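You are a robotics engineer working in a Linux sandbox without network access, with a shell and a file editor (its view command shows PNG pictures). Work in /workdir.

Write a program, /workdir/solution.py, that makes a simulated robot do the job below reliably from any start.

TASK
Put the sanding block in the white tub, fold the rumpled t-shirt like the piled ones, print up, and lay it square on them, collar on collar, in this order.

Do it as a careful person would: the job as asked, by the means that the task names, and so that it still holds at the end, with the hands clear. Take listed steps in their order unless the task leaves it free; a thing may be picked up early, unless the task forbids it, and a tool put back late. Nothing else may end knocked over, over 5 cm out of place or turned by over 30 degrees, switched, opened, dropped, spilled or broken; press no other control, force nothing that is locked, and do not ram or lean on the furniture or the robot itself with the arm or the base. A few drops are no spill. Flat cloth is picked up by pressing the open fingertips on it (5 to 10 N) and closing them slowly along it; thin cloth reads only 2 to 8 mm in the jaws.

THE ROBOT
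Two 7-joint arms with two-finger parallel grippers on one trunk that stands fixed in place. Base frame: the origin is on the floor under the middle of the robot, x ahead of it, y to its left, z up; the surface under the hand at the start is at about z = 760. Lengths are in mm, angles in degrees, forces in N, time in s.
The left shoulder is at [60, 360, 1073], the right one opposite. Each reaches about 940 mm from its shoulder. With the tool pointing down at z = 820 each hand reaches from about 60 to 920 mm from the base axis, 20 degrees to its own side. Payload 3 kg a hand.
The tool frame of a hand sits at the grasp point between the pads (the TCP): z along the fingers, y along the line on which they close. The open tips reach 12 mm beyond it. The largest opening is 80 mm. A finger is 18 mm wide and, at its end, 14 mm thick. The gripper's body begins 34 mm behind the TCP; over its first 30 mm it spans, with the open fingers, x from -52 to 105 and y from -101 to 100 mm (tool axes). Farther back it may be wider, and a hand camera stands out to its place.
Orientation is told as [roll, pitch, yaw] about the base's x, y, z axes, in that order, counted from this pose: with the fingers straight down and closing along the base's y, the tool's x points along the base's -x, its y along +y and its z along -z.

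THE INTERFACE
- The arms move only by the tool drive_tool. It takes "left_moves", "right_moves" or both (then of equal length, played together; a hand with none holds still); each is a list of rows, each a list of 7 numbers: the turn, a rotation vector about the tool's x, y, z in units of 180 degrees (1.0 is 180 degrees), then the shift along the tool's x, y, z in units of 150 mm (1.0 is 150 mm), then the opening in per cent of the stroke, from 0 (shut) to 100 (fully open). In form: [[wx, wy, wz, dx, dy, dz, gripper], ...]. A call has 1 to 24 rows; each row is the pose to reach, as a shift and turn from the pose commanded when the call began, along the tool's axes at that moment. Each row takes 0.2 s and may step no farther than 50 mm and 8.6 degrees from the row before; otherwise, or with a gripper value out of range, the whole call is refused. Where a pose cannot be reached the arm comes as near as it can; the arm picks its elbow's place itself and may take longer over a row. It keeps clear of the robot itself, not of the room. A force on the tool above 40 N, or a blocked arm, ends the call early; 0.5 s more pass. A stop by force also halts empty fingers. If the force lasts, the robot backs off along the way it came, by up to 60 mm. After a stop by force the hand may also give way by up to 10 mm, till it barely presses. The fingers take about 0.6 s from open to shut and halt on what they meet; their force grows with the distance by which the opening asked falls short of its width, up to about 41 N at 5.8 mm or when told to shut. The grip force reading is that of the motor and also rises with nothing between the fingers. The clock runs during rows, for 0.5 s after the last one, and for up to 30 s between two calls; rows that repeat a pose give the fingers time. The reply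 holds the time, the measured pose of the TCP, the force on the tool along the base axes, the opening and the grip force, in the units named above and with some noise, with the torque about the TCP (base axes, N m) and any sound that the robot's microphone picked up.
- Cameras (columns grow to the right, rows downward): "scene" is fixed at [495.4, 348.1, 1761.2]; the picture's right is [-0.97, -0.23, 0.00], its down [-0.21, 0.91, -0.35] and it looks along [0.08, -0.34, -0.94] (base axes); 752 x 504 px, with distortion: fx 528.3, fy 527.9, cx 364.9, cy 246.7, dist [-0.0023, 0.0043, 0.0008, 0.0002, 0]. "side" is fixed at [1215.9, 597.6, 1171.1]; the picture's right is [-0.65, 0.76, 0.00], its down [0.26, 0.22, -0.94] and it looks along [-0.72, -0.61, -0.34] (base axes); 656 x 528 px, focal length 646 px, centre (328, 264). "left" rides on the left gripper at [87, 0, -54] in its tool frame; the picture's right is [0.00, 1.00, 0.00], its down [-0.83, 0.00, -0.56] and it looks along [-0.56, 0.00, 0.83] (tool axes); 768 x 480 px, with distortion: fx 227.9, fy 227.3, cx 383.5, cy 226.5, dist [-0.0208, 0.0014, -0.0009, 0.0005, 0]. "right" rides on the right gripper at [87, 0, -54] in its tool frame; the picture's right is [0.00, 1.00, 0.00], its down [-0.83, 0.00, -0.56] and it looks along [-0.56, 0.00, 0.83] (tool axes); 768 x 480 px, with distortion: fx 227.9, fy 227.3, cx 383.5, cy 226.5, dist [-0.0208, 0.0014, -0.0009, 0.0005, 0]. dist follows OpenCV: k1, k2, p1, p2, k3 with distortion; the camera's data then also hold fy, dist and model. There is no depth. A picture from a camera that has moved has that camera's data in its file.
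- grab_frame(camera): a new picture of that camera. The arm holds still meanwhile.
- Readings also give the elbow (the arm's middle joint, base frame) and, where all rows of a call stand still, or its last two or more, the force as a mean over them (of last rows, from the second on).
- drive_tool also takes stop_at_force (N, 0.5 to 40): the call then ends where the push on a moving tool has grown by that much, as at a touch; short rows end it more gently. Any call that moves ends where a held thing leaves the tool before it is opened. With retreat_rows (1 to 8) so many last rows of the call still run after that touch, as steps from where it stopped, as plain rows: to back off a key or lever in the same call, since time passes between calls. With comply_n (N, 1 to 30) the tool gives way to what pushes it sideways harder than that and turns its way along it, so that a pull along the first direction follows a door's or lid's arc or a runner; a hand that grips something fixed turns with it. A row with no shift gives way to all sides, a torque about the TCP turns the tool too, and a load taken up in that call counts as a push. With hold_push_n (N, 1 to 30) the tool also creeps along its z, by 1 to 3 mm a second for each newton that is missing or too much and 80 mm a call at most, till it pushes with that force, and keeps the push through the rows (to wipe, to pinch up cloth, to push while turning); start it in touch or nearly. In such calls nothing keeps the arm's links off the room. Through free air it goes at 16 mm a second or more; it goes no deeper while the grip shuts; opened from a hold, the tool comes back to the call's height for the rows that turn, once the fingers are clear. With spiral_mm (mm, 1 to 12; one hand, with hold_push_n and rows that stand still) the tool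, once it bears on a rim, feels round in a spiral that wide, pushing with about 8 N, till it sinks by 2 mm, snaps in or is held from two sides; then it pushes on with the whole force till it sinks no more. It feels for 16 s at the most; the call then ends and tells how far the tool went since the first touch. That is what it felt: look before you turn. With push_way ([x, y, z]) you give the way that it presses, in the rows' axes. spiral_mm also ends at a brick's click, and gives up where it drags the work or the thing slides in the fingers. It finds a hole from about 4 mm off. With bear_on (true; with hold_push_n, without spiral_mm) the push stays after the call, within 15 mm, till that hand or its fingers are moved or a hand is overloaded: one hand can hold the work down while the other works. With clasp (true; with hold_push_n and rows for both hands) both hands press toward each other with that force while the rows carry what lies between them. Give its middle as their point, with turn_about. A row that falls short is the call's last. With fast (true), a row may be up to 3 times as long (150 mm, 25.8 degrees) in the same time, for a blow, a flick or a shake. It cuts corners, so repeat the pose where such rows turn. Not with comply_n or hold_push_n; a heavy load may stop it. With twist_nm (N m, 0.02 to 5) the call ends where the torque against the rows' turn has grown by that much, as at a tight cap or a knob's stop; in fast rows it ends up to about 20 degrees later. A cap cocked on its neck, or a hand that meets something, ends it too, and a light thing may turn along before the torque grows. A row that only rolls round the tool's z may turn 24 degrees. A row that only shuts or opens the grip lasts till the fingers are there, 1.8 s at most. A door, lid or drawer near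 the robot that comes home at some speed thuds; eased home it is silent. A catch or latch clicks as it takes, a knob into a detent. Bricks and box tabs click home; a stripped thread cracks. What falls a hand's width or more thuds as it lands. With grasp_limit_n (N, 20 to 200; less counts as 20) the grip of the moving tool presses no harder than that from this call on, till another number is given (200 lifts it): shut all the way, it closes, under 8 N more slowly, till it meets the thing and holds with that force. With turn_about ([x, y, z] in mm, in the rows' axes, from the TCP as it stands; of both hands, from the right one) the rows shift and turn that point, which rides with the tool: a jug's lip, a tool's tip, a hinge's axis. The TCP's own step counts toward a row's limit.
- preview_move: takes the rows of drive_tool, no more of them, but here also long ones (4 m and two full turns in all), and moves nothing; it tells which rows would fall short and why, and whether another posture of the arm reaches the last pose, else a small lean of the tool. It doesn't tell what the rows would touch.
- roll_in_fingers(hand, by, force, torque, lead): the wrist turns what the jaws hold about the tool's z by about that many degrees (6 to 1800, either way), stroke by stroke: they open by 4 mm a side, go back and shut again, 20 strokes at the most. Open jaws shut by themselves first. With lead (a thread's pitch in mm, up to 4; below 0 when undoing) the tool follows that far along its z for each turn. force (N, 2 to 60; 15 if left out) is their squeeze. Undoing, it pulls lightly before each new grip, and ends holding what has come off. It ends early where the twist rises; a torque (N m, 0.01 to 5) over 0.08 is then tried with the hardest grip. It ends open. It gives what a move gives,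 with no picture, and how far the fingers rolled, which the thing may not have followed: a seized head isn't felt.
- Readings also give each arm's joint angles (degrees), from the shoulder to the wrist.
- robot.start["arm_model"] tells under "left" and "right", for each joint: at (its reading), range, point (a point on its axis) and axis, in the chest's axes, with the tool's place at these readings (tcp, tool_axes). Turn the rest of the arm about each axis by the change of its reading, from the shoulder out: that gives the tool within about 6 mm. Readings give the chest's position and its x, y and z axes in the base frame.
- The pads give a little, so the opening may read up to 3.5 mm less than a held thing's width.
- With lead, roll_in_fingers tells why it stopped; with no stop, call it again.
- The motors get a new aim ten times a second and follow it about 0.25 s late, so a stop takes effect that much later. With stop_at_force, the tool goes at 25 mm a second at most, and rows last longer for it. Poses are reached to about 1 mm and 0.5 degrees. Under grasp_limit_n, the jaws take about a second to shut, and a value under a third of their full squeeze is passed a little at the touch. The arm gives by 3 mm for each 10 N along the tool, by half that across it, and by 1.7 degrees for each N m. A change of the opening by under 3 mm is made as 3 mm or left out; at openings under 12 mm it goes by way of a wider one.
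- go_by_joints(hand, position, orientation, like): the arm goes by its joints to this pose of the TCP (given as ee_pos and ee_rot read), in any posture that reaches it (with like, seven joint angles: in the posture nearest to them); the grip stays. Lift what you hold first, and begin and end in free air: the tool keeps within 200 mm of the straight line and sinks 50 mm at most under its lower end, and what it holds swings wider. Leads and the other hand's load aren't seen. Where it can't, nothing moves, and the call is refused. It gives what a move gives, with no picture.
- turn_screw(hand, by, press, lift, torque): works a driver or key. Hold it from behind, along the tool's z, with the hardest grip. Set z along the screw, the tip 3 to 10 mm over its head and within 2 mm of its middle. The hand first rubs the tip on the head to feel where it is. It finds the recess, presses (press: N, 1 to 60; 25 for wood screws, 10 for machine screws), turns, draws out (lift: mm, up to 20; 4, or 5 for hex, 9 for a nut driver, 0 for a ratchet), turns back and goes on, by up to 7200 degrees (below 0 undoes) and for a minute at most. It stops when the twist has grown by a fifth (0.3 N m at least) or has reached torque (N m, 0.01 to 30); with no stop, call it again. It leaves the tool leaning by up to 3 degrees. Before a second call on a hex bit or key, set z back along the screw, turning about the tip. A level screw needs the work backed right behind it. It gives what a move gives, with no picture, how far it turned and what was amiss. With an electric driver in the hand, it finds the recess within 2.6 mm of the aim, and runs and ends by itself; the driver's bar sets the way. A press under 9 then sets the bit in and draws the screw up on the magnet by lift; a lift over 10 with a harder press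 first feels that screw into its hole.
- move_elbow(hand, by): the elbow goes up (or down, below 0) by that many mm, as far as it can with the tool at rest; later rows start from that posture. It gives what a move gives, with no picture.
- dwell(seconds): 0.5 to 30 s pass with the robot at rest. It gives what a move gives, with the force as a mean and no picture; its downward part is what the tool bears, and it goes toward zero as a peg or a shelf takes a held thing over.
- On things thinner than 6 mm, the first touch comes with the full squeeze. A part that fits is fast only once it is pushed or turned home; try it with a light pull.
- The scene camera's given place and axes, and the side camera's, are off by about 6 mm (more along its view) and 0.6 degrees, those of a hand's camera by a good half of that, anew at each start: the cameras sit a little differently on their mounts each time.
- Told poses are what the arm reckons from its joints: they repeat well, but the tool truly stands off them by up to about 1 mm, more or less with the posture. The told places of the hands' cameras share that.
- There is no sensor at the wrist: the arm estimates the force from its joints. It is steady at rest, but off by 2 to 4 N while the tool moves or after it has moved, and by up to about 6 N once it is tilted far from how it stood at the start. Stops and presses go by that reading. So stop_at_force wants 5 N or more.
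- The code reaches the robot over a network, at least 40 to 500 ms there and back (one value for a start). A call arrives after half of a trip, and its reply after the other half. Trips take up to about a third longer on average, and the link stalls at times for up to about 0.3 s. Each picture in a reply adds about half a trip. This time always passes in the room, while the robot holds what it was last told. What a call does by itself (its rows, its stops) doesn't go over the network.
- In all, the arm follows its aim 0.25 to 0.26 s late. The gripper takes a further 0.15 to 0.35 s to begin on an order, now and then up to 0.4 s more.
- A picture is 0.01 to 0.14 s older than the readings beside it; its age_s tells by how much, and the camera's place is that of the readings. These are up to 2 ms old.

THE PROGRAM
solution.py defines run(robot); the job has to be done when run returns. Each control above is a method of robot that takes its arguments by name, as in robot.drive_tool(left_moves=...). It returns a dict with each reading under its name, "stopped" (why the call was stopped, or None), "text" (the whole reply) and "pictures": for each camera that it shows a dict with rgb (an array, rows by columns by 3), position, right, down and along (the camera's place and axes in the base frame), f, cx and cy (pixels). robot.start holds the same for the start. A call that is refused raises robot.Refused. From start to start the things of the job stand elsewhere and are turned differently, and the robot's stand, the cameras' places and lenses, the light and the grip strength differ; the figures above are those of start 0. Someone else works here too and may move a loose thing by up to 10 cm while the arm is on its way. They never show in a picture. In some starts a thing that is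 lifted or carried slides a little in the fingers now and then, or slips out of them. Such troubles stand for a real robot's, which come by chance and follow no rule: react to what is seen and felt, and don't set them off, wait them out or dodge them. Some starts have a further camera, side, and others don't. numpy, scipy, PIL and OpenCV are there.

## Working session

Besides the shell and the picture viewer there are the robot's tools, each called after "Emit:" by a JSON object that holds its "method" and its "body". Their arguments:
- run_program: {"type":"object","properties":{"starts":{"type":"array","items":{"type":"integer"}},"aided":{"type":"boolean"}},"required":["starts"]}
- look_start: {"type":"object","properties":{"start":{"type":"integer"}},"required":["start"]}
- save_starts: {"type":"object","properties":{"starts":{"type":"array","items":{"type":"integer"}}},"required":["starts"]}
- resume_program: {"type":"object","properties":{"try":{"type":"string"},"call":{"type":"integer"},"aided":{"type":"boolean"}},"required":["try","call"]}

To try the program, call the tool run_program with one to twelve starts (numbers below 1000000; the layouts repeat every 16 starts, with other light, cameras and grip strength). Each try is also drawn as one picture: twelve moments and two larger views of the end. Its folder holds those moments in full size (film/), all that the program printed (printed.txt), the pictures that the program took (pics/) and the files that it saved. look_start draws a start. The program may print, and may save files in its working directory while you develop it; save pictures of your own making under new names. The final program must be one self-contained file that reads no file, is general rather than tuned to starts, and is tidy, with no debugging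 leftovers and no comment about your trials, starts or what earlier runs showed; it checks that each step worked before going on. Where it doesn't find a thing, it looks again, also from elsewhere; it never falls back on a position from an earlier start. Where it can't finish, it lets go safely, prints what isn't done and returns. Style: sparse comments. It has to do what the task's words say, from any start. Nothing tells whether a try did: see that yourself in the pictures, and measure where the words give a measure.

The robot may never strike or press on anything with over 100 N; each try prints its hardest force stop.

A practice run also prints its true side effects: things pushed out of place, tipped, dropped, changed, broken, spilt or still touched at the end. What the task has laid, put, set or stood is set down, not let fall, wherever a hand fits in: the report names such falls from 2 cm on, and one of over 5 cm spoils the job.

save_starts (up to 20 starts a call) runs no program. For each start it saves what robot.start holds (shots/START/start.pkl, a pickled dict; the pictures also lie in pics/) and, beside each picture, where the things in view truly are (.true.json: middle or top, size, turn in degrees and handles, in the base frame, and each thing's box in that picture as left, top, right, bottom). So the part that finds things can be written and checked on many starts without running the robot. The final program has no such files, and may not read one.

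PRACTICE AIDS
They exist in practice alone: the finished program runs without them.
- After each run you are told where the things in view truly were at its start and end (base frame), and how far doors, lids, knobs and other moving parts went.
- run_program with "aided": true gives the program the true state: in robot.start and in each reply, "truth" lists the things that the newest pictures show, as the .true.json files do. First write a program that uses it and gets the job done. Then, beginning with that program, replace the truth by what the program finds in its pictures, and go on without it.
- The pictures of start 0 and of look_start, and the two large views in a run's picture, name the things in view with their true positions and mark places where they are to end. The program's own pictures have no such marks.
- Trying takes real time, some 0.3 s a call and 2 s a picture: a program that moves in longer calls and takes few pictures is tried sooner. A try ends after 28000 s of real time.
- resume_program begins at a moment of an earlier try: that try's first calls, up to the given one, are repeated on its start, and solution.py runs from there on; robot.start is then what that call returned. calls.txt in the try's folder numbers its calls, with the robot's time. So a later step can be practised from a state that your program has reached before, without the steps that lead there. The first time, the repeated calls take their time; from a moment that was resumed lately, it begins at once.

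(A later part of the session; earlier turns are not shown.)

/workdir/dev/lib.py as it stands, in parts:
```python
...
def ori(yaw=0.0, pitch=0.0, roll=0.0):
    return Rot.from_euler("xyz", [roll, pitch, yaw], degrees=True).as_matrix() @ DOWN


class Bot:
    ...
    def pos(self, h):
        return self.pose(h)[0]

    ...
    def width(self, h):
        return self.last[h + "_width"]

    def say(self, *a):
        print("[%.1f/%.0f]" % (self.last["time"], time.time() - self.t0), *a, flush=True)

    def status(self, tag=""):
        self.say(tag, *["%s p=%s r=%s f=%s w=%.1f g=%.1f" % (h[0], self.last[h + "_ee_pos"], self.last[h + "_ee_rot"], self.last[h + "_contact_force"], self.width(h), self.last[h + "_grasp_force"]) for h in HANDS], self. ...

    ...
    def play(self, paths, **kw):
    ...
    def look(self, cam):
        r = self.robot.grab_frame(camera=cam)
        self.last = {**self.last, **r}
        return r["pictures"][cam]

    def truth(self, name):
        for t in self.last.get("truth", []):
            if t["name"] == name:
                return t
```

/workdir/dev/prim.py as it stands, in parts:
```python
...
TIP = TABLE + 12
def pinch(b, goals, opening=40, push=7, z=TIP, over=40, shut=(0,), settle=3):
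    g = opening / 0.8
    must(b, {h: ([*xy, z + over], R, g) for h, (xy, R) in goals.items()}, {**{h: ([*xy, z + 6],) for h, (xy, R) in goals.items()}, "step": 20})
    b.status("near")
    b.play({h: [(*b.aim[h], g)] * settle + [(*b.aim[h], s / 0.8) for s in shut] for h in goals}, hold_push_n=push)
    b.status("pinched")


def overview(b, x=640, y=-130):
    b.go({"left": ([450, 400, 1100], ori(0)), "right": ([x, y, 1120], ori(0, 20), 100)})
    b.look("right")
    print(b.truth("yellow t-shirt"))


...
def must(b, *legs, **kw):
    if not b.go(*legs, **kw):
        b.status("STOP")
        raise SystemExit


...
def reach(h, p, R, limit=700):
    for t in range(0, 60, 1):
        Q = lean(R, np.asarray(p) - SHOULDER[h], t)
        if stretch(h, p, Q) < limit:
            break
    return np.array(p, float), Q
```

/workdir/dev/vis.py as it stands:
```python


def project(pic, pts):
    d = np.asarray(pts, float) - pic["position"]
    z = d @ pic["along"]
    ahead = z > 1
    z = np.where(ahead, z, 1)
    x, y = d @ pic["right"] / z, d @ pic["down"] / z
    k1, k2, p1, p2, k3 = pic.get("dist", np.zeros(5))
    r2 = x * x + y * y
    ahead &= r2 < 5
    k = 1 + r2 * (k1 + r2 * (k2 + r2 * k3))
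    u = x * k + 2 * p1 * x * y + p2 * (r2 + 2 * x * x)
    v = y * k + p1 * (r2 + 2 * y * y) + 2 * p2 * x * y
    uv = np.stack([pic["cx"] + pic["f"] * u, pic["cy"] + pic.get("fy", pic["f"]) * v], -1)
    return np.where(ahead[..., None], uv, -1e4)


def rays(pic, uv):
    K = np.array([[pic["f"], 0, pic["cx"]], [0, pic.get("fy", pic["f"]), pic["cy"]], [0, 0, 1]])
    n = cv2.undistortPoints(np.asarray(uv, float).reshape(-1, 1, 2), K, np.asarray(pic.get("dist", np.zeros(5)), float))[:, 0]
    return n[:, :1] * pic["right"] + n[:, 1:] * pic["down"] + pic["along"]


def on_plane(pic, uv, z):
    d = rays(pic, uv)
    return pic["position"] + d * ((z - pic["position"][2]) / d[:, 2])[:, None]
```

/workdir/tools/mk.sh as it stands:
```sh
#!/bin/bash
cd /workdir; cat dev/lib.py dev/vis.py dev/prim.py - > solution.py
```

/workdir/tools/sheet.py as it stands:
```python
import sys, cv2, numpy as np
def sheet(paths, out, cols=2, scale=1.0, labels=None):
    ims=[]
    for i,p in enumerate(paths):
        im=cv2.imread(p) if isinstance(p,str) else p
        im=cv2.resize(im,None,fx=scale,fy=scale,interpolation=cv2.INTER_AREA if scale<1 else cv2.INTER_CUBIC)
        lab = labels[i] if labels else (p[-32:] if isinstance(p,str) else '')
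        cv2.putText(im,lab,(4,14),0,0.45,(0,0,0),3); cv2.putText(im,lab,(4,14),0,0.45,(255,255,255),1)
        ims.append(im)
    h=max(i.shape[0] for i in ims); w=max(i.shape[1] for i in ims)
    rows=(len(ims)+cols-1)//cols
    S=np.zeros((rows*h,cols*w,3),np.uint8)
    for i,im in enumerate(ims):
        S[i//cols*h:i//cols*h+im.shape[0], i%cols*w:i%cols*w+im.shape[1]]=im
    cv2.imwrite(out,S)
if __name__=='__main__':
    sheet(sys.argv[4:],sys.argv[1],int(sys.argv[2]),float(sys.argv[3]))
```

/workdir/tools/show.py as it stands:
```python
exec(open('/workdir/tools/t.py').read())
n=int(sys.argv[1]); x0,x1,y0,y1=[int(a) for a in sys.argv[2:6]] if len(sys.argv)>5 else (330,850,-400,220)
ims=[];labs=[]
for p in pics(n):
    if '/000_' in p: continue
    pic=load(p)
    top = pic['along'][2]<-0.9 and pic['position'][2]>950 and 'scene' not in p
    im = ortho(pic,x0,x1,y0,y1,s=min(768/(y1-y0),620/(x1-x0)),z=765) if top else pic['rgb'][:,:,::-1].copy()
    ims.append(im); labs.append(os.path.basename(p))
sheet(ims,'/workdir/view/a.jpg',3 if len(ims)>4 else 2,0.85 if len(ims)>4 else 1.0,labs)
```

View /workdir/view/a.jpg

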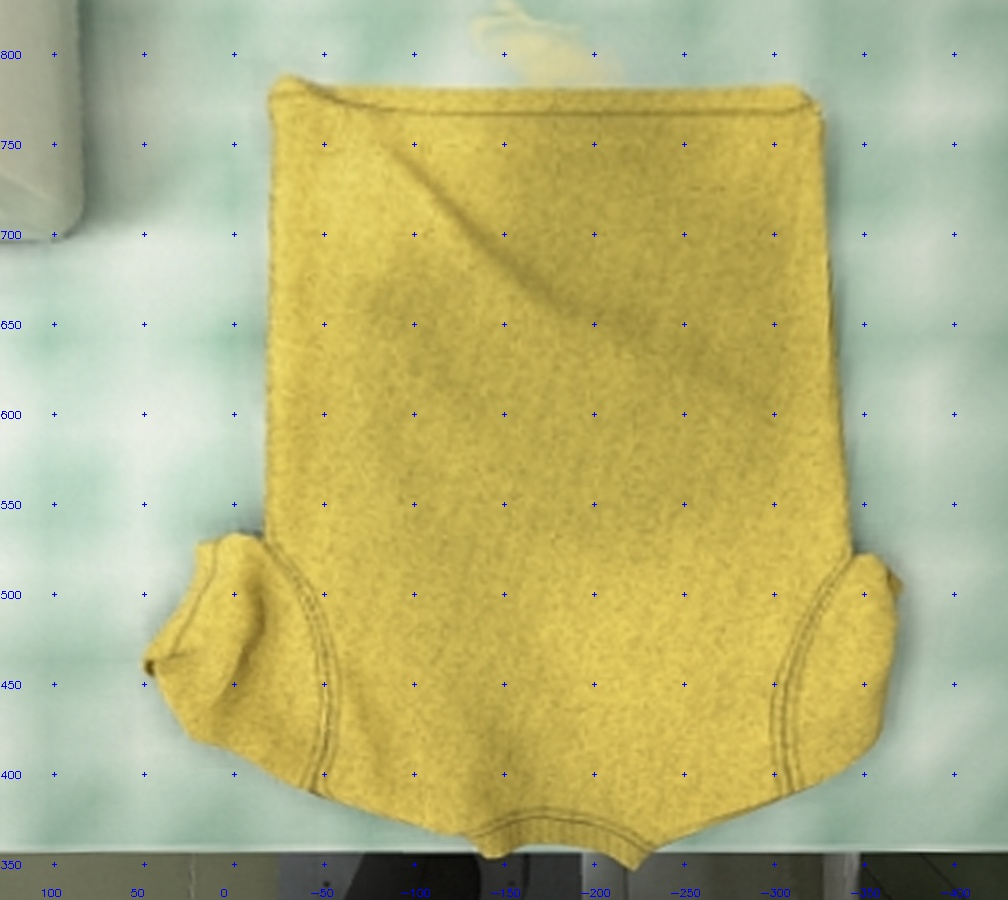

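```bash
cd /workdir; cat >> dev/prim.py <<'E'


def fold(b, h, p, q, yaw, rise=0.38, opening=36, end=8, n=7):
    p, q = np.array(p, float), np.array(q, float)
    R = ori(yaw)
    must(b, {h: (*reach(h, [*p, TIP + 90], R), opening / 0.8)})
    pinch(b, {h: (p, reach(h, [*p, TIP], R)[1])}, opening=opening)
    d = np.linalg.norm(q - p)
    legs = []
    for k in range(1, n + 1):
        a = np.pi * k / n
        s = 0.5 * (k / n) + 0.5 * (1 - np.cos(a)) / 2
        legs.append({h: reach(h, [*(p + (q - p) * s), TIP + 3 + end * k / n + rise * d * np.sin(a)], R)})
    must(b, *legs)
    b.status("folded")
    must(b, {h: (None, None, 25)}, {h: reach(h, [*q, TIP + 40], R), "step": 20}, {h: reach(h, [*q, TIP + 120], R)})
    b.status("released")
E
tools/mk.sh <<'E'

def run(robot):
    b = Bot(robot)
    fold(b, "right", [560, -330], [560, -205], 0)
    must(b, {"right": ([550, -450, 1000], ori(0))})
    fold(b, "left", [470, 20], [470, -185], 0)
    must(b, {"left": ([450, 300, 1100], ori(0))})
    overview(b, 640, -170)
    must(b, {"right": ([550, -450, 1000], ori(0))})
    fold(b, "left", [760, -32], [760, -138], 0)
    must(b, {"left": ([450, 300, 1100], ori(0))})
    overview(b, 640, -170)
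    b.look("side")
E
```

```text
(no output)
```

Emit:
{"method": "resume_program", "body": {"try": "runs/011_start0", "call": 28, "aided": true}}

```text
start 0: the program ran to its end; ended at 142 s after 24 calls; force stops 0; side effects: sanding block was let fall 3 cm into its place; picture: runs/012_start0/film.png
truly, at the start (base frame, mm): sanding block middle [602.0, -239.0, 774.0], turned -116.0 degrees; shirt tub top [816.0, 253.0, 764.0], turned -90.0 degrees; yellow t-shirt middle [502.0, 30.0, 792.0], its own corners (two of the hem, then the upper outer ends) [[423.0, 34.0, 761.0], [496.0, 34.0, 761.0], [540.0, -74.0, 761.0], [456.0, 112.0, 761.0]], the middle of its top edge [583.0, -2.0, 765.0], 20% lying open; folded yellow t-shirt middle [519.0, 337.0, 800.0], turned -92.0 degrees; folded yellow t-shirt middle [518.0, 326.0, 779.0], turned -94.0 degrees; shirt pile board middle [518.0, 332.0, 764.0], turned -93.0 degrees; drying box door middle [901.0, -226.0, 887.0], turned to 0.0 degrees (shut 0.0, open 110.0); drying box plug middle [820.0, -598.0, 920.0], turned 180.0 degrees; drying box knob middle [894.0, -404.0, 840.0], turned to -35.0 degrees (shut -35.0, open 35.0); white tub middle [816.0, 253.0, 800.0], turned -90.0 degrees; paint cup middle [820.0, 450.0, 790.0], turned -90.0 degrees; drying box cord middle [871.0, -540.0, 791.0]
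truly, at the end (base frame, mm): sanding block middle [759.0, 160.0, 778.0], turned -142.0 degrees; shirt tub top [809.0, 241.0, 764.0], turned -89.0 degrees; yellow t-shirt middle [557.0, -185.0, 768.0], its own corners (two of the hem, then the upper outer ends) [[785.0, -93.0, 775.0], [757.0, -263.0, 774.0], [496.0, -283.0, 766.0], [467.0, -162.0, 768.0]], the middle of its top edge [361.0, -179.0, 762.0], 57% lying open; folded yellow t-shirt middle [519.0, 337.0, 800.0], turned -92.0 degrees; folded yellow t-shirt middle [518.0, 326.0, 779.0], turned -94.0 degrees; shirt pile board middle [518.0, 332.0, 764.0], turned -93.0 degrees; drying box door middle [901.0, -226.0, 887.0], turned to 0.0 degrees (shut 0.0, open 110.0); drying box knob middle [894.0, -404.0, 840.0], turned to -35.0 degrees (shut -35.0, open 35.0)
truly, parts that move: drying box door turns from 0 (shut) to 110 (open) degrees: 0 at the start, 0 to 0 on the way, 0 at the end; drying box knob turns from -35 (shut) to 35 (open) degrees: -35 at the start, -35 to -35 on the way, -35 at the end; press plate slides from 0 (shut) to 14 (open) mm: -0 at the start, -0 to -0 on the way, -0 at the end; press ram slides from 0 (shut) to 36 (open) mm: 0 at the start, 0 to 0 on the way, 0 at the end; press screw turns from 0 (shut) to 1620 (open) degrees: 0 at the start, 0 to 0 on the way, 0 at the end
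folded l p=[449.8, 400.2, 1099.2] r=[-0.1, 0.2, -0.2] f=[-0.6, 0.4, 2.3] w=24.5 g=0.1 r p=[559.8, -205.5, 780.2] r=[-0.1, 0.0, 0.0] f=[-1.6, -0.4, 2.2] w=2.2 g=40.9 None
[98.6/28] released l p=[450.0, 400.3, 1099.1] r=[-0.2, 0.2, -0.2] f=[-0.4, -1.1, 2.1] w=24.5 g=0.0 r p=[559.9, -205.8, 889.4] r=[-0.1, 0.0, 0.0] f=[-0.6, -0.1, -0.1] w=20.1 g=0.1 None
[107.1/39] near l p=[470.2, 21.1, 777.1] r=[0.3, -0.1, -0.1] f=[2.0, 1.3, 2.8] w=36.3 g=0.1 r p=[549.7, -449.2, 997.1] r=[-0.1, 0.0, 0.0] f=[-0.2, -1.4, 0.1] w=20.1 g=0.1 None
[110.4/51] pinched l p=[470.7, 20.4, 776.4] r=[0.3, 0.0, -0.1] f=[-0.4, 0.3, 6.9] w=2.5 g=37.2 r p=[549.7, -449.3, 997.1] r=[-0.1, 0.0, 0.0] f=[-0.2, -1.5, 0.0] w=20.1 g=0.0 None
[112.6/60] folded l p=[469.9, -184.9, 781.1] r=[-0.1, -0.1, -0.1] f=[0.4, 1.4, 0.5] w=2.5 g=37.4 r p=[550.0, -449.5, 996.9] r=[-0.1, 0.0, 0.0] f=[0.5, -0.9, 1.0] w=20.1 g=0.0 None
[114.9/68] released l p=[469.9, -184.3, 890.2] r=[-0.2, -0.1, -0.1] f=[1.1, -0.6, 1.6] w=20.5 g=0.0 r p=[550.0, -449.1, 997.0] r=[-0.1, 0.0, 0.0] f=[0.1, -0.7, 1.3] w=20.1 g=0.1 None
{'name': 'yellow t-shirt', 'centre': [557.0, -185.0, 768.0], 'corners': [[769.0, -289.0, 766.0], [781.0, -66.0, 762.0], [378.0, -90.0, 771.0], [398.0, -289.0, 772.0]], 'top_z': 794.0, 'own_corners': [[785.0, -96.0, 776.0], [756.0, -265.0, 774.0], [496.0, -283.0, 766.0], [467.0, -162.0, 768.0]], 'lies_open': 0.57, 'neck': [361.0, -179.0, 762.0]}
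[128.2/81] near l p=[759.4, -30.5, 775.2] r=[-3.5, -6.1, 0.1] f=[-1.3, -0.9, 0.4] w=36.6 g=0.0 r p=[550.0, -449.5, 997.1] r=[-0.1, 0.2, -0.1] f=[0.5, -0.4, 0.2] w=79.7 g=0.1 None
[130.2/86] pinched l p=[760.4, -29.5, 773.5] r=[-3.1, -6.1, 0.2] f=[-0.9, 3.4, 6.1] w=0.0 g=31.8 r p=[549.8, -449.4, 997.3] r=[-0.1, 0.2, -0.1] f=[0.0, -0.3, -0.3] w=79.7 g=0.0 None
[132.5/89] folded l p=[759.2, -139.3, 780.9] r=[-18.2, -23.0, 3.8] f=[1.7, -0.7, -1.1] w=0.0 g=31.8 r p=[550.2, -449.4, 997.1] r=[-0.1, 0.2, -0.1] f=[-0.5, -0.6, -0.1] w=79.7 g=0.0 None
[134.8/93] released l p=[759.2, -139.2, 891.1] r=[-14.3, -18.6, 2.4] f=[2.3, -2.7, 1.5] w=20.1 g=0.1 r p=[550.0, -449.3, 997.1] r=[-0.1, 0.2, -0.1] f=[-0.4, -0.5, -0.7] w=79.7 g=0.1 None
{'name': 'yellow t-shirt', 'centre': [557.0, -185.0, 768.0], 'corners': [[770.0, -287.0, 765.0], [781.0, -64.0, 762.0], [378.0, -90.0, 771.0], [398.0, -289.0, 772.0]], 'top_z': 794.0, 'own_corners': [[785.0, -93.0, 775.0], [757.0, -263.0, 774.0], [496.0, -283.0, 766.0], [467.0, -162.0, 768.0]], 'lies_open': 0.57, 'neck': [361.0, -179.0, 762.0]}
```

```bash
cd /workdir; tail -1 runs/012*/calls.txt; python3 tools/show.py 12 330 830 -430 130
```

```text
52 141.9 s grab_frame
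```

View /workdir/view/a.jpg

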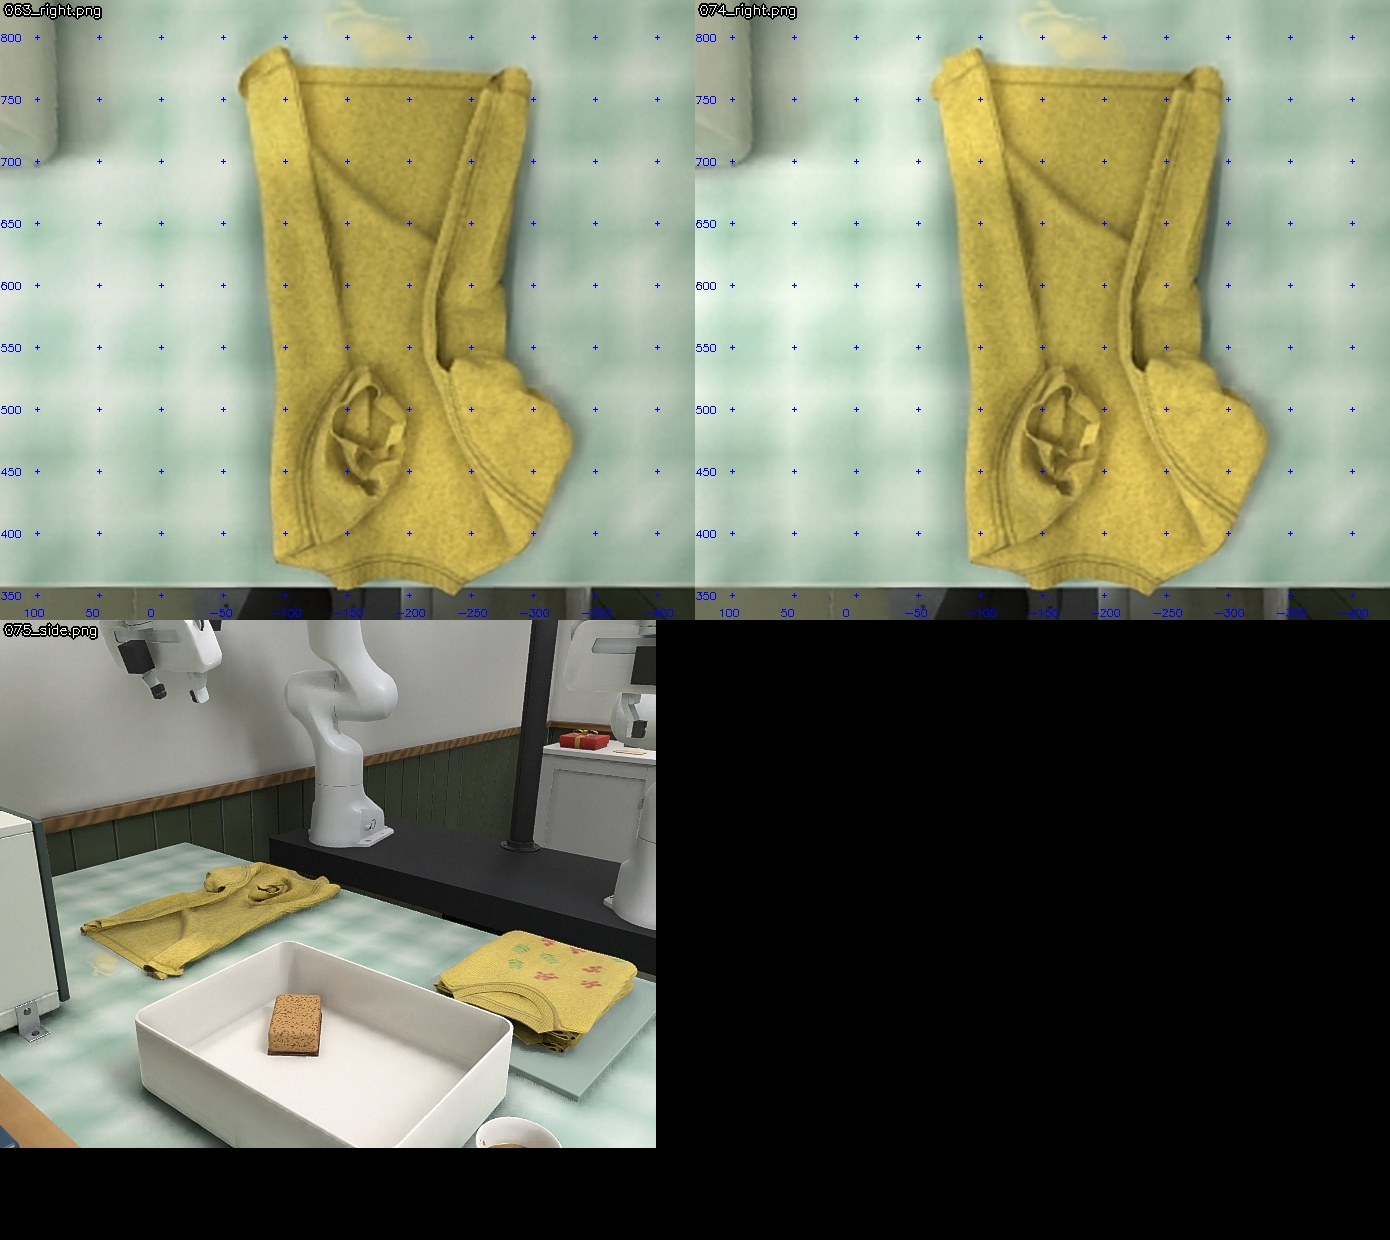

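```bash
cd /workdir; tools/mk.sh <<'E'

def run(robot):
    b = Bot(robot)
    fold(b, "right", [480, -355], [460, -172], 0, opening=40)
    must(b, {"right": ([550, -450, 1000], ori(0))})
    fold(b, "left", [490, 14], [468, -185], 0, opening=40)
    must(b, {"left": ([450, 300, 1100], ori(0))})
    overview(b, 640, -170)
    must(b, {"right": ([420, -300, 950], ori(90))}, {"left": ([420, -60, 950], ori(-90))})
    c = -180
    pinch(b, {"left": ([394, c + 68], ori(-90)), "right": ([394, c - 68], ori(90))}, z=TIP + 4)
    def two(x, y, z, **k):
        return {"left": ([x, y + 68, z],), "right": ([x, y - 68, z],), **k}
    must(b, two(400, c, 830, step=20), two(430, c, 980, step=30))
    b.look("side"); b.look("left")
    print(b.truth("yellow t-shirt"))
    must(b, two(480, c, 1215, step=30))
    b.look("side"); b.look("left")
    print(b.truth("yellow t-shirt"))
E
```

```text
(no output)
```

Emit:
{"method": "resume_program", "body": {"try": "runs/011_start0", "call": 28, "aided": true}}

```text
start 0: the program ran to its end; ended at 144 s after 23 calls; force stops 0; side effects: shirt is still touched; sanding block was let fall 3 cm into its place; picture: runs/013_start0/film.png
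truly, at the start (base frame, mm): sanding block middle [602.0, -239.0, 774.0], turned -116.0 degrees; shirt tub top [816.0, 253.0, 764.0], turned -90.0 degrees; yellow t-shirt middle [502.0, 30.0, 792.0], its own corners (two of the hem, then the upper outer ends) [[423.0, 34.0, 761.0], [496.0, 34.0, 761.0], [540.0, -74.0, 761.0], [456.0, 112.0, 761.0]], the middle of its top edge [583.0, -2.0, 765.0], 20% lying open; folded yellow t-shirt middle [519.0, 337.0, 800.0], turned -92.0 degrees; folded yellow t-shirt middle [518.0, 326.0, 779.0], turned -94.0 degrees; shirt pile board middle [518.0, 332.0, 764.0], turned -93.0 degrees; drying box door middle [901.0, -226.0, 887.0], turned to 0.0 degrees (shut 0.0, open 110.0); drying box plug middle [820.0, -598.0, 920.0], turned 180.0 degrees; drying box knob middle [894.0, -404.0, 840.0], turned to -35.0 degrees (shut -35.0, open 35.0); white tub middle [816.0, 253.0, 800.0], turned -90.0 degrees; paint cup middle [820.0, 450.0, 790.0], turned -90.0 degrees; drying box cord middle [871.0, -540.0, 791.0]
truly, at the end (base frame, mm): sanding block middle [759.0, 160.0, 778.0], turned -142.0 degrees; shirt tub top [809.0, 241.0, 764.0], turned -89.0 degrees; yellow t-shirt middle [487.0, -183.0, 1049.0], its own corners (two of the hem, then the upper outer ends) [[493.0, -219.0, 837.0], [527.0, -200.0, 841.0], [539.0, -184.0, 1126.0], [514.0, -143.0, 1138.0]], the middle of its top edge [436.0, -178.0, 1197.0], 10% lying open
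truly, parts that move: drying box door turns from 0 (shut) to 110 (open) degrees: 0 at the start, 0 to 0 on the way, 0 at the end; drying box knob turns from -35 (shut) to 35 (open) degrees: -35 at the start, -35 to -35 on the way, -35 at the end; press plate slides from 0 (shut) to 14 (open) mm: -0 at the start, -0 to -0 on the way, -0 at the end; press ram slides from 0 (shut) to 36 (open) mm: 0 at the start, 0 to 0 on the way, 0 at the end; press screw turns from 0 (shut) to 1620 (open) degrees: 0 at the start, 0 to 0 on the way, 0 at the end

[97.1/22] folded l p=[449.9, 400.0, 1100.3] r=[-0.1, 0.2, -0.2] f=[-0.4, -1.7, 2.3] w=24.5 g=0.0 r p=[459.0, -172.6, 780.8] r=[-0.3, -0.1, -0.1] f=[-0.3, -0.4, 6.4] w=3.1 g=40.7 None
[100.2/35] released l p=[450.4, 400.1, 1099.7] r=[-0.2, 0.3, -0.2] f=[1.7, 0.4, 1.2] w=24.5 g=0.0 r p=[459.0, -172.7, 887.3] r=[-0.3, -0.1, -0.1] f=[1.1, -0.2, 0.6] w=20.1 g=0.1 None
[107.5/43] near l p=[489.8, 14.8, 777.3] r=[0.1, 0.0, -0.1] f=[-0.4, -0.4, 2.1] w=40.3 g=0.0 r p=[550.0, -449.3, 996.3] r=[-0.3, 0.0, -0.1] f=[-0.2, -0.1, -0.5] w=20.1 g=0.1 None
[110.5/55] pinched l p=[490.6, 14.4, 774.8] r=[0.0, -0.3, 0.1] f=[2.2, -1.0, 6.8] w=4.3 g=40.7 r p=[549.9, -449.3, 996.5] r=[-0.3, 0.0, -0.1] f=[-0.1, -0.1, -0.6] w=20.1 g=0.0 None
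[112.6/67] folded l p=[467.5, -185.5, 782.9] r=[0.1, 0.2, 0.0] f=[1.1, 2.5, 8.2] w=4.3 g=41.5 r p=[549.9, -449.2, 996.7] r=[-0.3, 0.0, -0.1] f=[0.1, -1.0, 0.1] w=20.1 g=0.0 None
[115.9/82] released l p=[467.5, -184.5, 887.9] r=[0.1, 0.1, 0.0] f=[2.3, -0.3, 1.3] w=20.1 g=0.0 r p=[550.1, -449.4, 996.3] r=[-0.3, 0.0, -0.1] f=[0.2, -0.9, -0.1] w=20.1 g=0.2 None
{'name': 'yellow t-shirt', 'centre': [537.0, -174.0, 771.0], 'corners': [[735.0, -59.0, 764.0], [373.0, -82.0, 772.0], [367.0, -258.0, 766.0], [728.0, -300.0, 765.0]], 'top_z': 807.0, 'own_corners': [[713.0, -33.0, 765.0], [714.0, -287.0, 772.0], [438.0, -214.0, 778.0], [451.0, -155.0, 785.0]], 'lies_open': 0.49, 'neck': [359.0, -170.0, 762.0]}
[131.2/97] near l p=[393.6, -110.9, 778.7] r=[-0.5, 0.2, -90.2] f=[0.1, -0.9, 2.4] w=40.3 g=0.0 r p=[393.4, -248.7, 778.0] r=[0.2, 0.2, 90.0] f=[-1.4, 0.0, 2.5] w=40.0 g=0.0 None
[137.5/125] pinched l p=[393.8, -111.4, 776.3] r=[0.0, -0.1, -89.9] f=[2.4, 2.0, 7.4] w=3.7 g=11.1 r p=[393.3, -248.3, 776.5] r=[0.2, 0.2, 90.2] f=[-1.3, -0.8, 7.1] w=3.7 g=41.0 None
{'name': 'yellow t-shirt', 'centre': [508.0, -177.0, 854.0], 'corners': [[635.0, -25.0, 762.0], [396.0, -99.0, 971.0], [385.0, -235.0, 965.0], [681.0, -299.0, 765.0]], 'top_z': 986.0, 'own_corners': [[641.0, -33.0, 765.0], [668.0, -285.0, 773.0], [472.0, -218.0, 926.0], [458.0, -143.0, 917.0]], 'lies_open': 0.39, 'neck': [386.0, -178.0, 960.0]}
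{'name': 'yellow t-shirt', 'centre': [487.0, -182.0, 1049.0], 'corners': [[543.0, -185.0, 1117.0], [482.0, -90.0, 1207.0], [428.0, -122.0, 1192.0], [478.0, -260.0, 1200.0]], 'top_z': 1220.0, 'own_corners': [[492.0, -219.0, 837.0], [521.0, -188.0, 842.0], [537.0, -185.0, 1126.0], [512.0, -146.0, 1139.0]], 'lies_open': 0.1, 'neck': [436.0, -178.0, 1197.0]}
```

```bash
cd /workdir; tail -12 runs/013*/calls.txt; python3 tools/show.py 13 330 830 -430 130
```

```text
40 119.2 s drive_tool
41 122.2 s drive_tool
42 122.5 s grab_frame
43 129.1 s drive_tool
44 131.2 s drive_tool
45 137.5 s drive_tool
46 140.1 s drive_tool
47 140.3 s grab_frame
48 140.6 s grab_frame
49 143.2 s drive_tool
50 143.4 s grab_frame
51 143.8 s grab_frame
```

View /workdir/view/a.jpg

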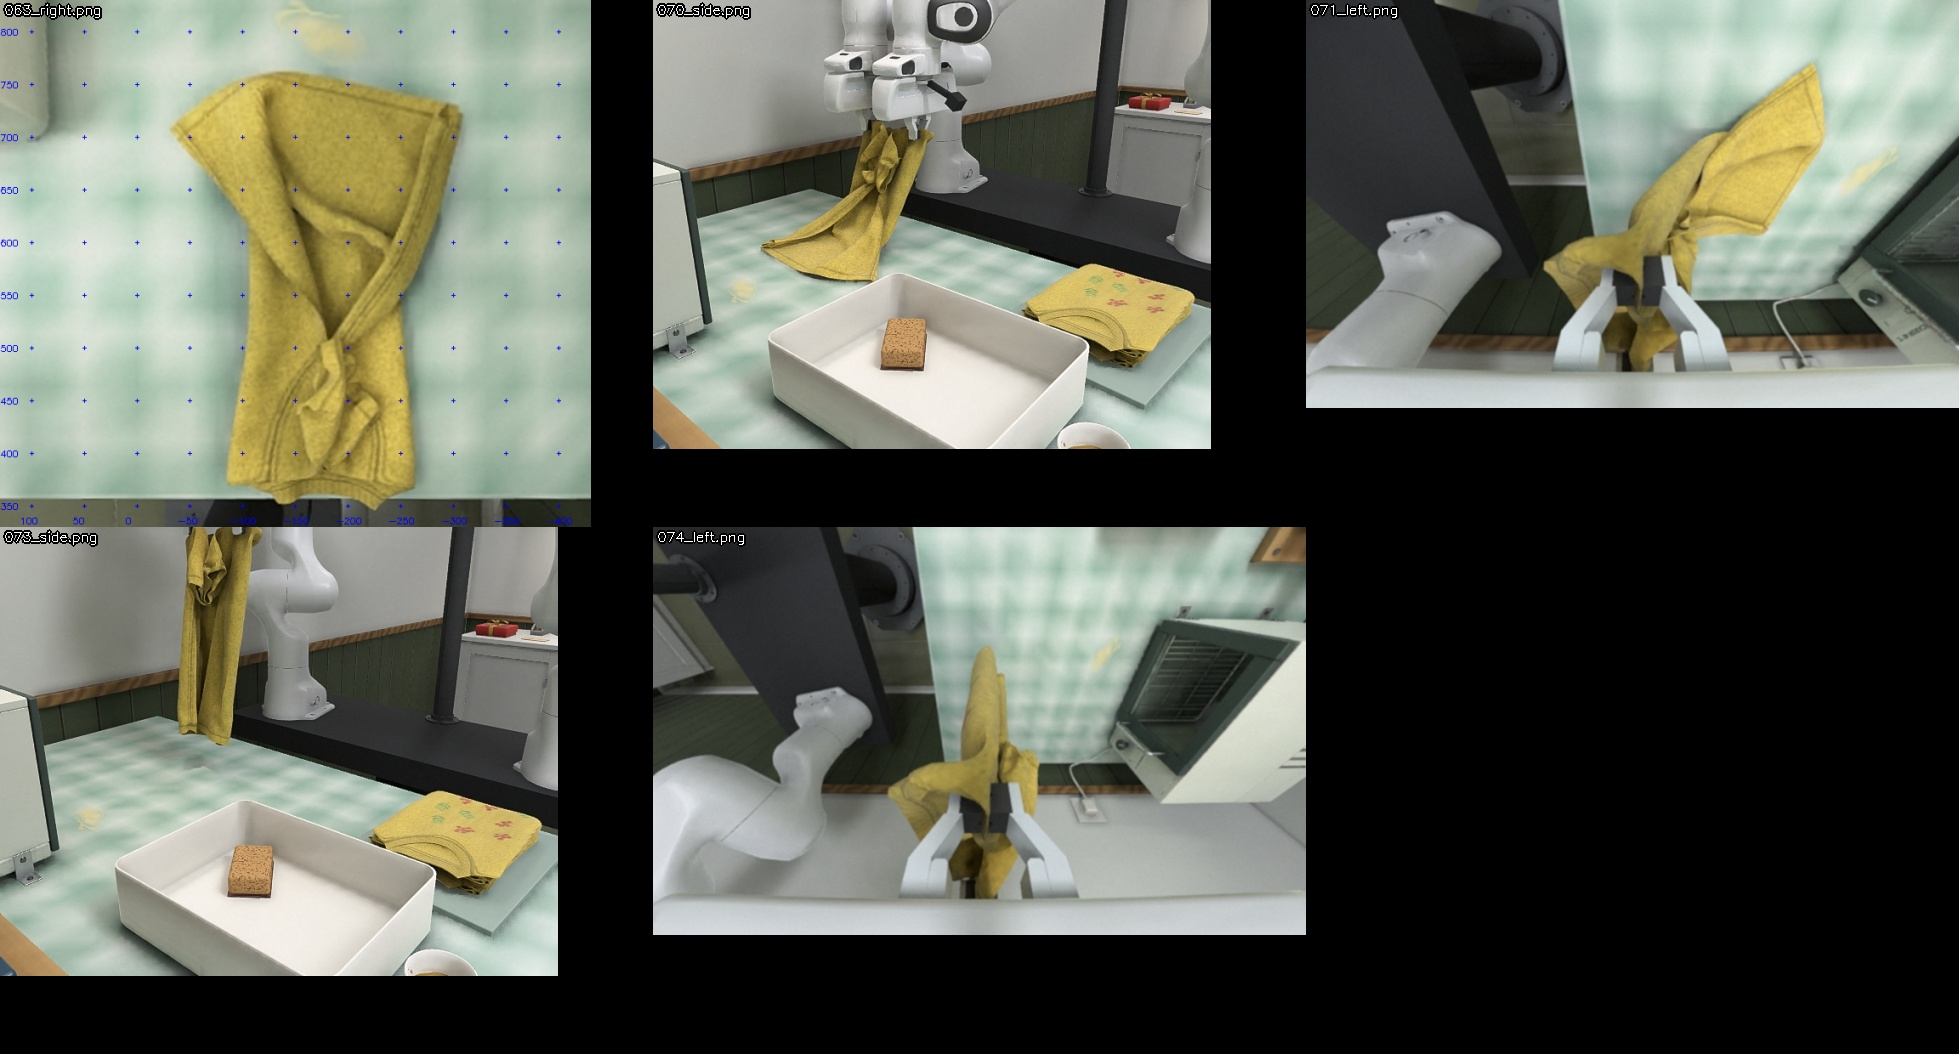

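```bash
cd /workdir; python3 - <<'E'
exec(open('/workdir/tools/t.py').read())
def crop(p,x,y,w,h,s):
    im=cv2.imread(p)[y:y+h,x:x+w]; return cv2.resize(im,None,fx=s,fy=s,interpolation=cv2.INTER_CUBIC)
ims=[crop(run(8)+'/pics/039_side.png',210,90,220,170,3), crop(run(6)+'/pics/025_side.png',170,220,240,140,2.8), crop(run(4)+'/pics/007_right.png',250,80,220,170,3),crop(run(5)+'/pics/012_left.png',220,60,260,170,2.6),crop(run(5)+'/pics/020_left.png',250,150,220,220,2.4),crop(run(5)+'/pics/021_right.png',300,180,240,220,2.4)]
sheet(ims,'view/a.jpg',3,0.95)
E
```

```text
(no output)
```

View /workdir/view/a.jpg

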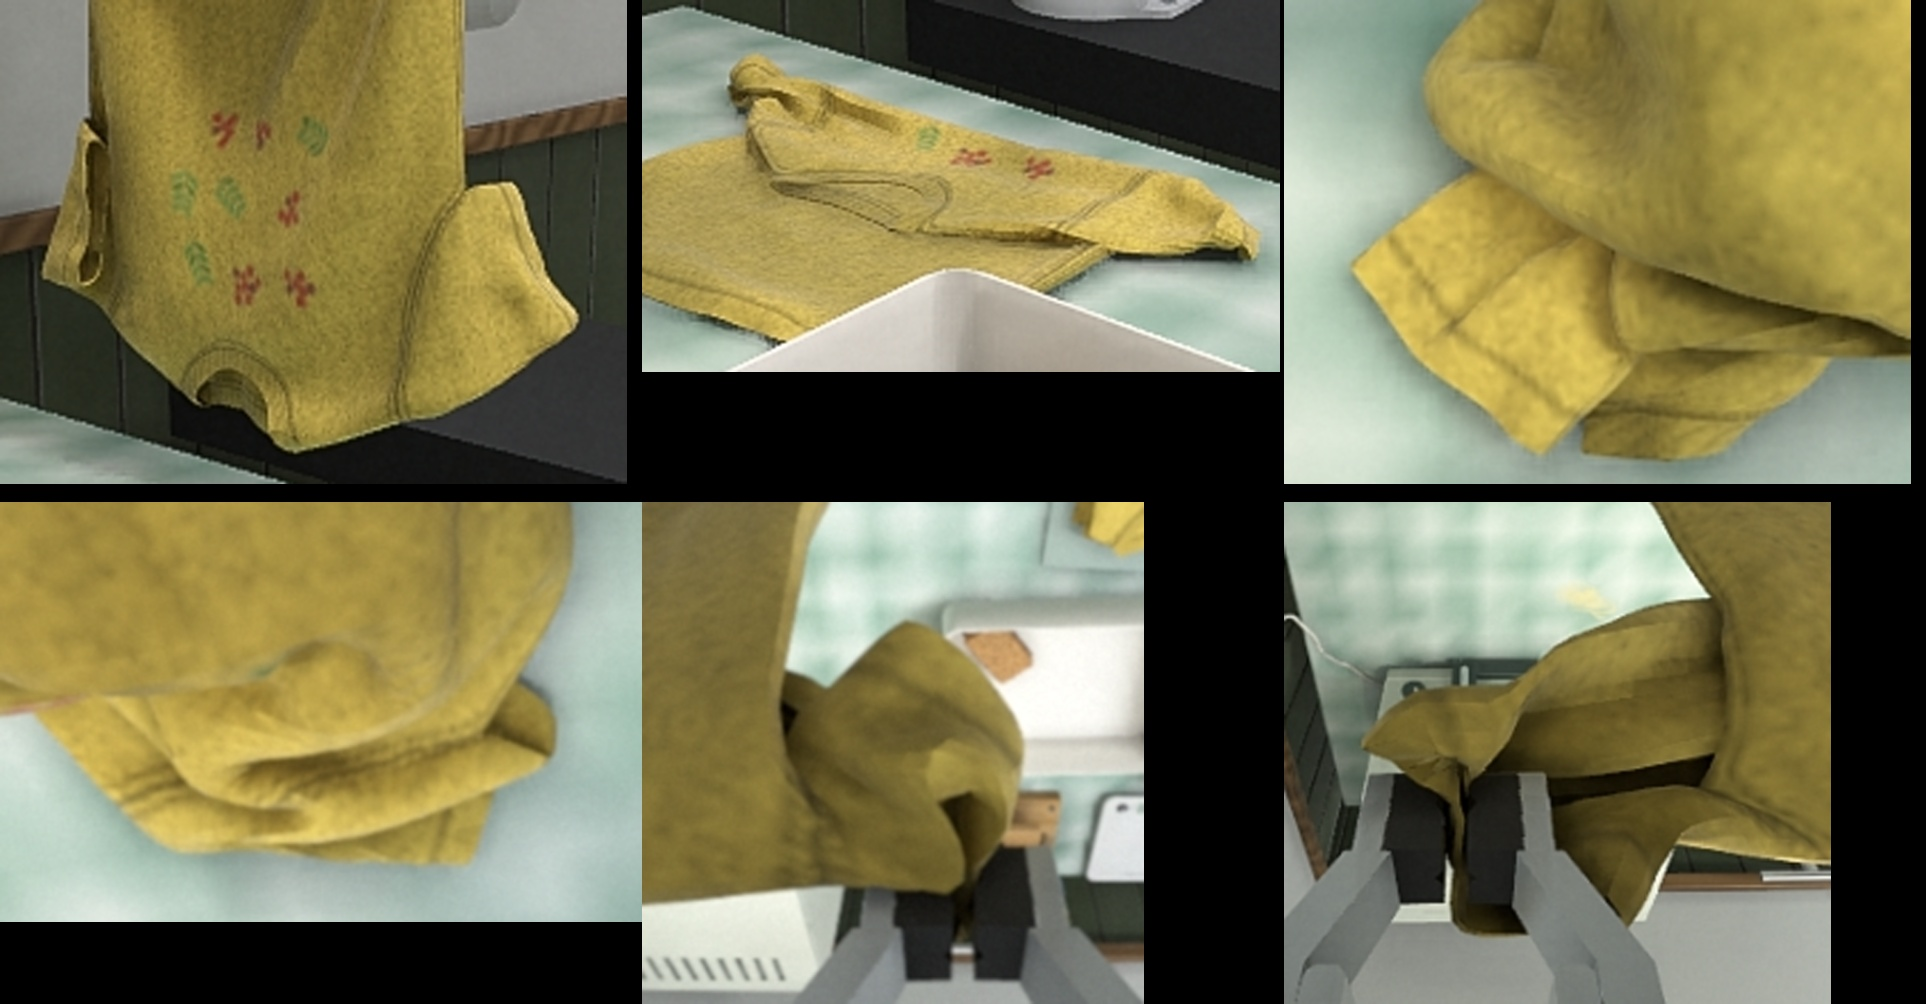

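```bash
cd /workdir; tools/mk.sh <<'E'

def run(robot):
    b = Bot(robot)
    h = "right"
    tests = [((700, -250), 0, 40, 5, (0,)), ((700, -110), 0, 40, 16, (0,)), ((580, -250), 0, 70, 8, (0,)), ((580, -110), 0, 40, 8, (32, 24, 16, 0)), ((450, -180), 0, 24, 8, (0,)), ((768, -180), 90, 40, 8, (0,))]
    for xy, yaw, op, push, shut in tests:
        must(b, {h: ([*xy, 850], ori(yaw), op / 0.8)})
        g = op / 0.8
        must(b, {h: ([*xy, TIP + 5],), "step": 25})
        t = b.last["time"]
        b.play({h: [(*b.aim[h], g)] * 3 + [(*b.aim[h], s / 0.8) for s in shut]}, hold_push_n=push)
        b.say(xy, op, push, shut, "took", round(b.last["time"] - t, 1), "z", b.pos(h)[2], "w", b.width(h), "g", b.last["right_grasp_force"])
        must(b, {h: ([*xy, 805],), "step": 20})
        b.say("w", b.width(h))
        b.look(h)
        must(b, {h: ([*xy, 780],), "step": 20}, {h: (None, None, g)}, {h: ([*xy, 850],)})
    overview(b, 640, -170)
E
```

```text
(no output)
```

Emit:
{"method": "resume_program", "body": {"try": "runs/011_start0", "call": 28}}

```text
start 0: the program ran to its end; ended at 168 s after 38 calls; force stops 0; side effects: sanding block was let fall 3 cm into its place; picture: runs/014_start0/film.png
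truly, at the start (base frame, mm): sanding block middle [602.0, -239.0, 774.0], turned -116.0 degrees; shirt tub top [816.0, 253.0, 764.0], turned -90.0 degrees; yellow t-shirt middle [502.0, 30.0, 792.0], its own corners (two of the hem, then the upper outer ends) [[423.0, 34.0, 761.0], [496.0, 34.0, 761.0], [540.0, -74.0, 761.0], [456.0, 112.0, 761.0]], the middle of its top edge [583.0, -2.0, 765.0], 20% lying open; folded yellow t-shirt middle [519.0, 337.0, 800.0], turned -92.0 degrees; folded yellow t-shirt middle [518.0, 326.0, 779.0], turned -94.0 degrees; shirt pile board middle [518.0, 332.0, 764.0], turned -93.0 degrees; drying box door middle [901.0, -226.0, 887.0], turned to 0.0 degrees (shut 0.0, open 110.0); drying box plug middle [820.0, -598.0, 920.0], turned 180.0 degrees; drying box knob middle [894.0, -404.0, 840.0], turned to -35.0 degrees (shut -35.0, open 35.0); white tub middle [816.0, 253.0, 800.0], turned -90.0 degrees; paint cup middle [820.0, 450.0, 790.0], turned -90.0 degrees; drying box cord middle [871.0, -540.0, 791.0]
truly, at the end (base frame, mm): sanding block middle [759.0, 160.0, 778.0], turned -142.0 degrees; shirt tub top [809.0, 241.0, 764.0], turned -89.0 degrees; yellow t-shirt middle [566.0, -179.0, 766.0], its own corners (two of the hem, then the upper outer ends) [[788.0, -39.0, 762.0], [765.0, -314.0, 763.0], [476.0, -313.0, 764.0], [501.0, 24.0, 770.0]], the middle of its top edge [376.0, -182.0, 762.0], 83% lying open; folded yellow t-shirt middle [519.0, 337.0, 800.0], turned -92.0 degrees; folded yellow t-shirt middle [518.0, 326.0, 779.0], turned -94.0 degrees; shirt pile board middle [518.0, 332.0, 764.0], turned -93.0 degrees; drying box door middle [901.0, -226.0, 887.0], turned to 0.0 degrees (shut 0.0, open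 110.0); drying box knob middle [894.0, -404.0, 840.0], turned to -35.0 degrees (shut -35.0, open 35.0)
truly, parts that move: drying box door turns from 0 (shut) to 110 (open) degrees: 0 at the start, 0 to 0 on the way, 0 at the end; drying box knob turns from -35 (shut) to 35 (open) degrees: -35 at the start, -35 to -35 on the way, -35 at the end; press plate slides from 0 (shut) to 14 (open) mm: -0 at the start, -0 to -0 on the way, -0 at the end; press ram slides from 0 (shut) to 36 (open) mm: 0 at the start, 0 to 0 on the way, 0 at the end; press screw turns from 0 (shut) to 1620 (open) degrees: 0 at the start, 0 to 0 on the way, 0 at the end
[98.5/26] (700, -250) 40 5 (0,) took 6.3 z 774.7 w 3.7 g 11.5
[99.6/30] w 3.7
[106.9/51] (700, -110) 40 16 (0,) took 1.9 z 775.0 w 3.1 g 41.2
[108.0/56] w 2.8
[120.5/89] (580, -250) 70 8 (0,) took 6.4 z 775.0 w 4.3 g 12.6
[121.7/94] w 4.3
[136.3/134] (580, -110) 40 8 (32, 24, 16, 0) took 8.3 z 774.8 w 6.5 g 4.8
[138.0/141] w 3.4
[150.4/174] (450, -180) 24 8 (0,) took 2.6 z 774.7 w 1.9 g 39.8
[151.5/179] w 1.9
[160.5/199] (768, -180) 40 8 (0,) took 2.0 z 774.4 w 2.2 g 41.2
[161.7/204] w 2.2
None
```

```bash
cd /workdir; python3 tools/show.py 14 330 830 -430 130
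```

```text
(no output)
```

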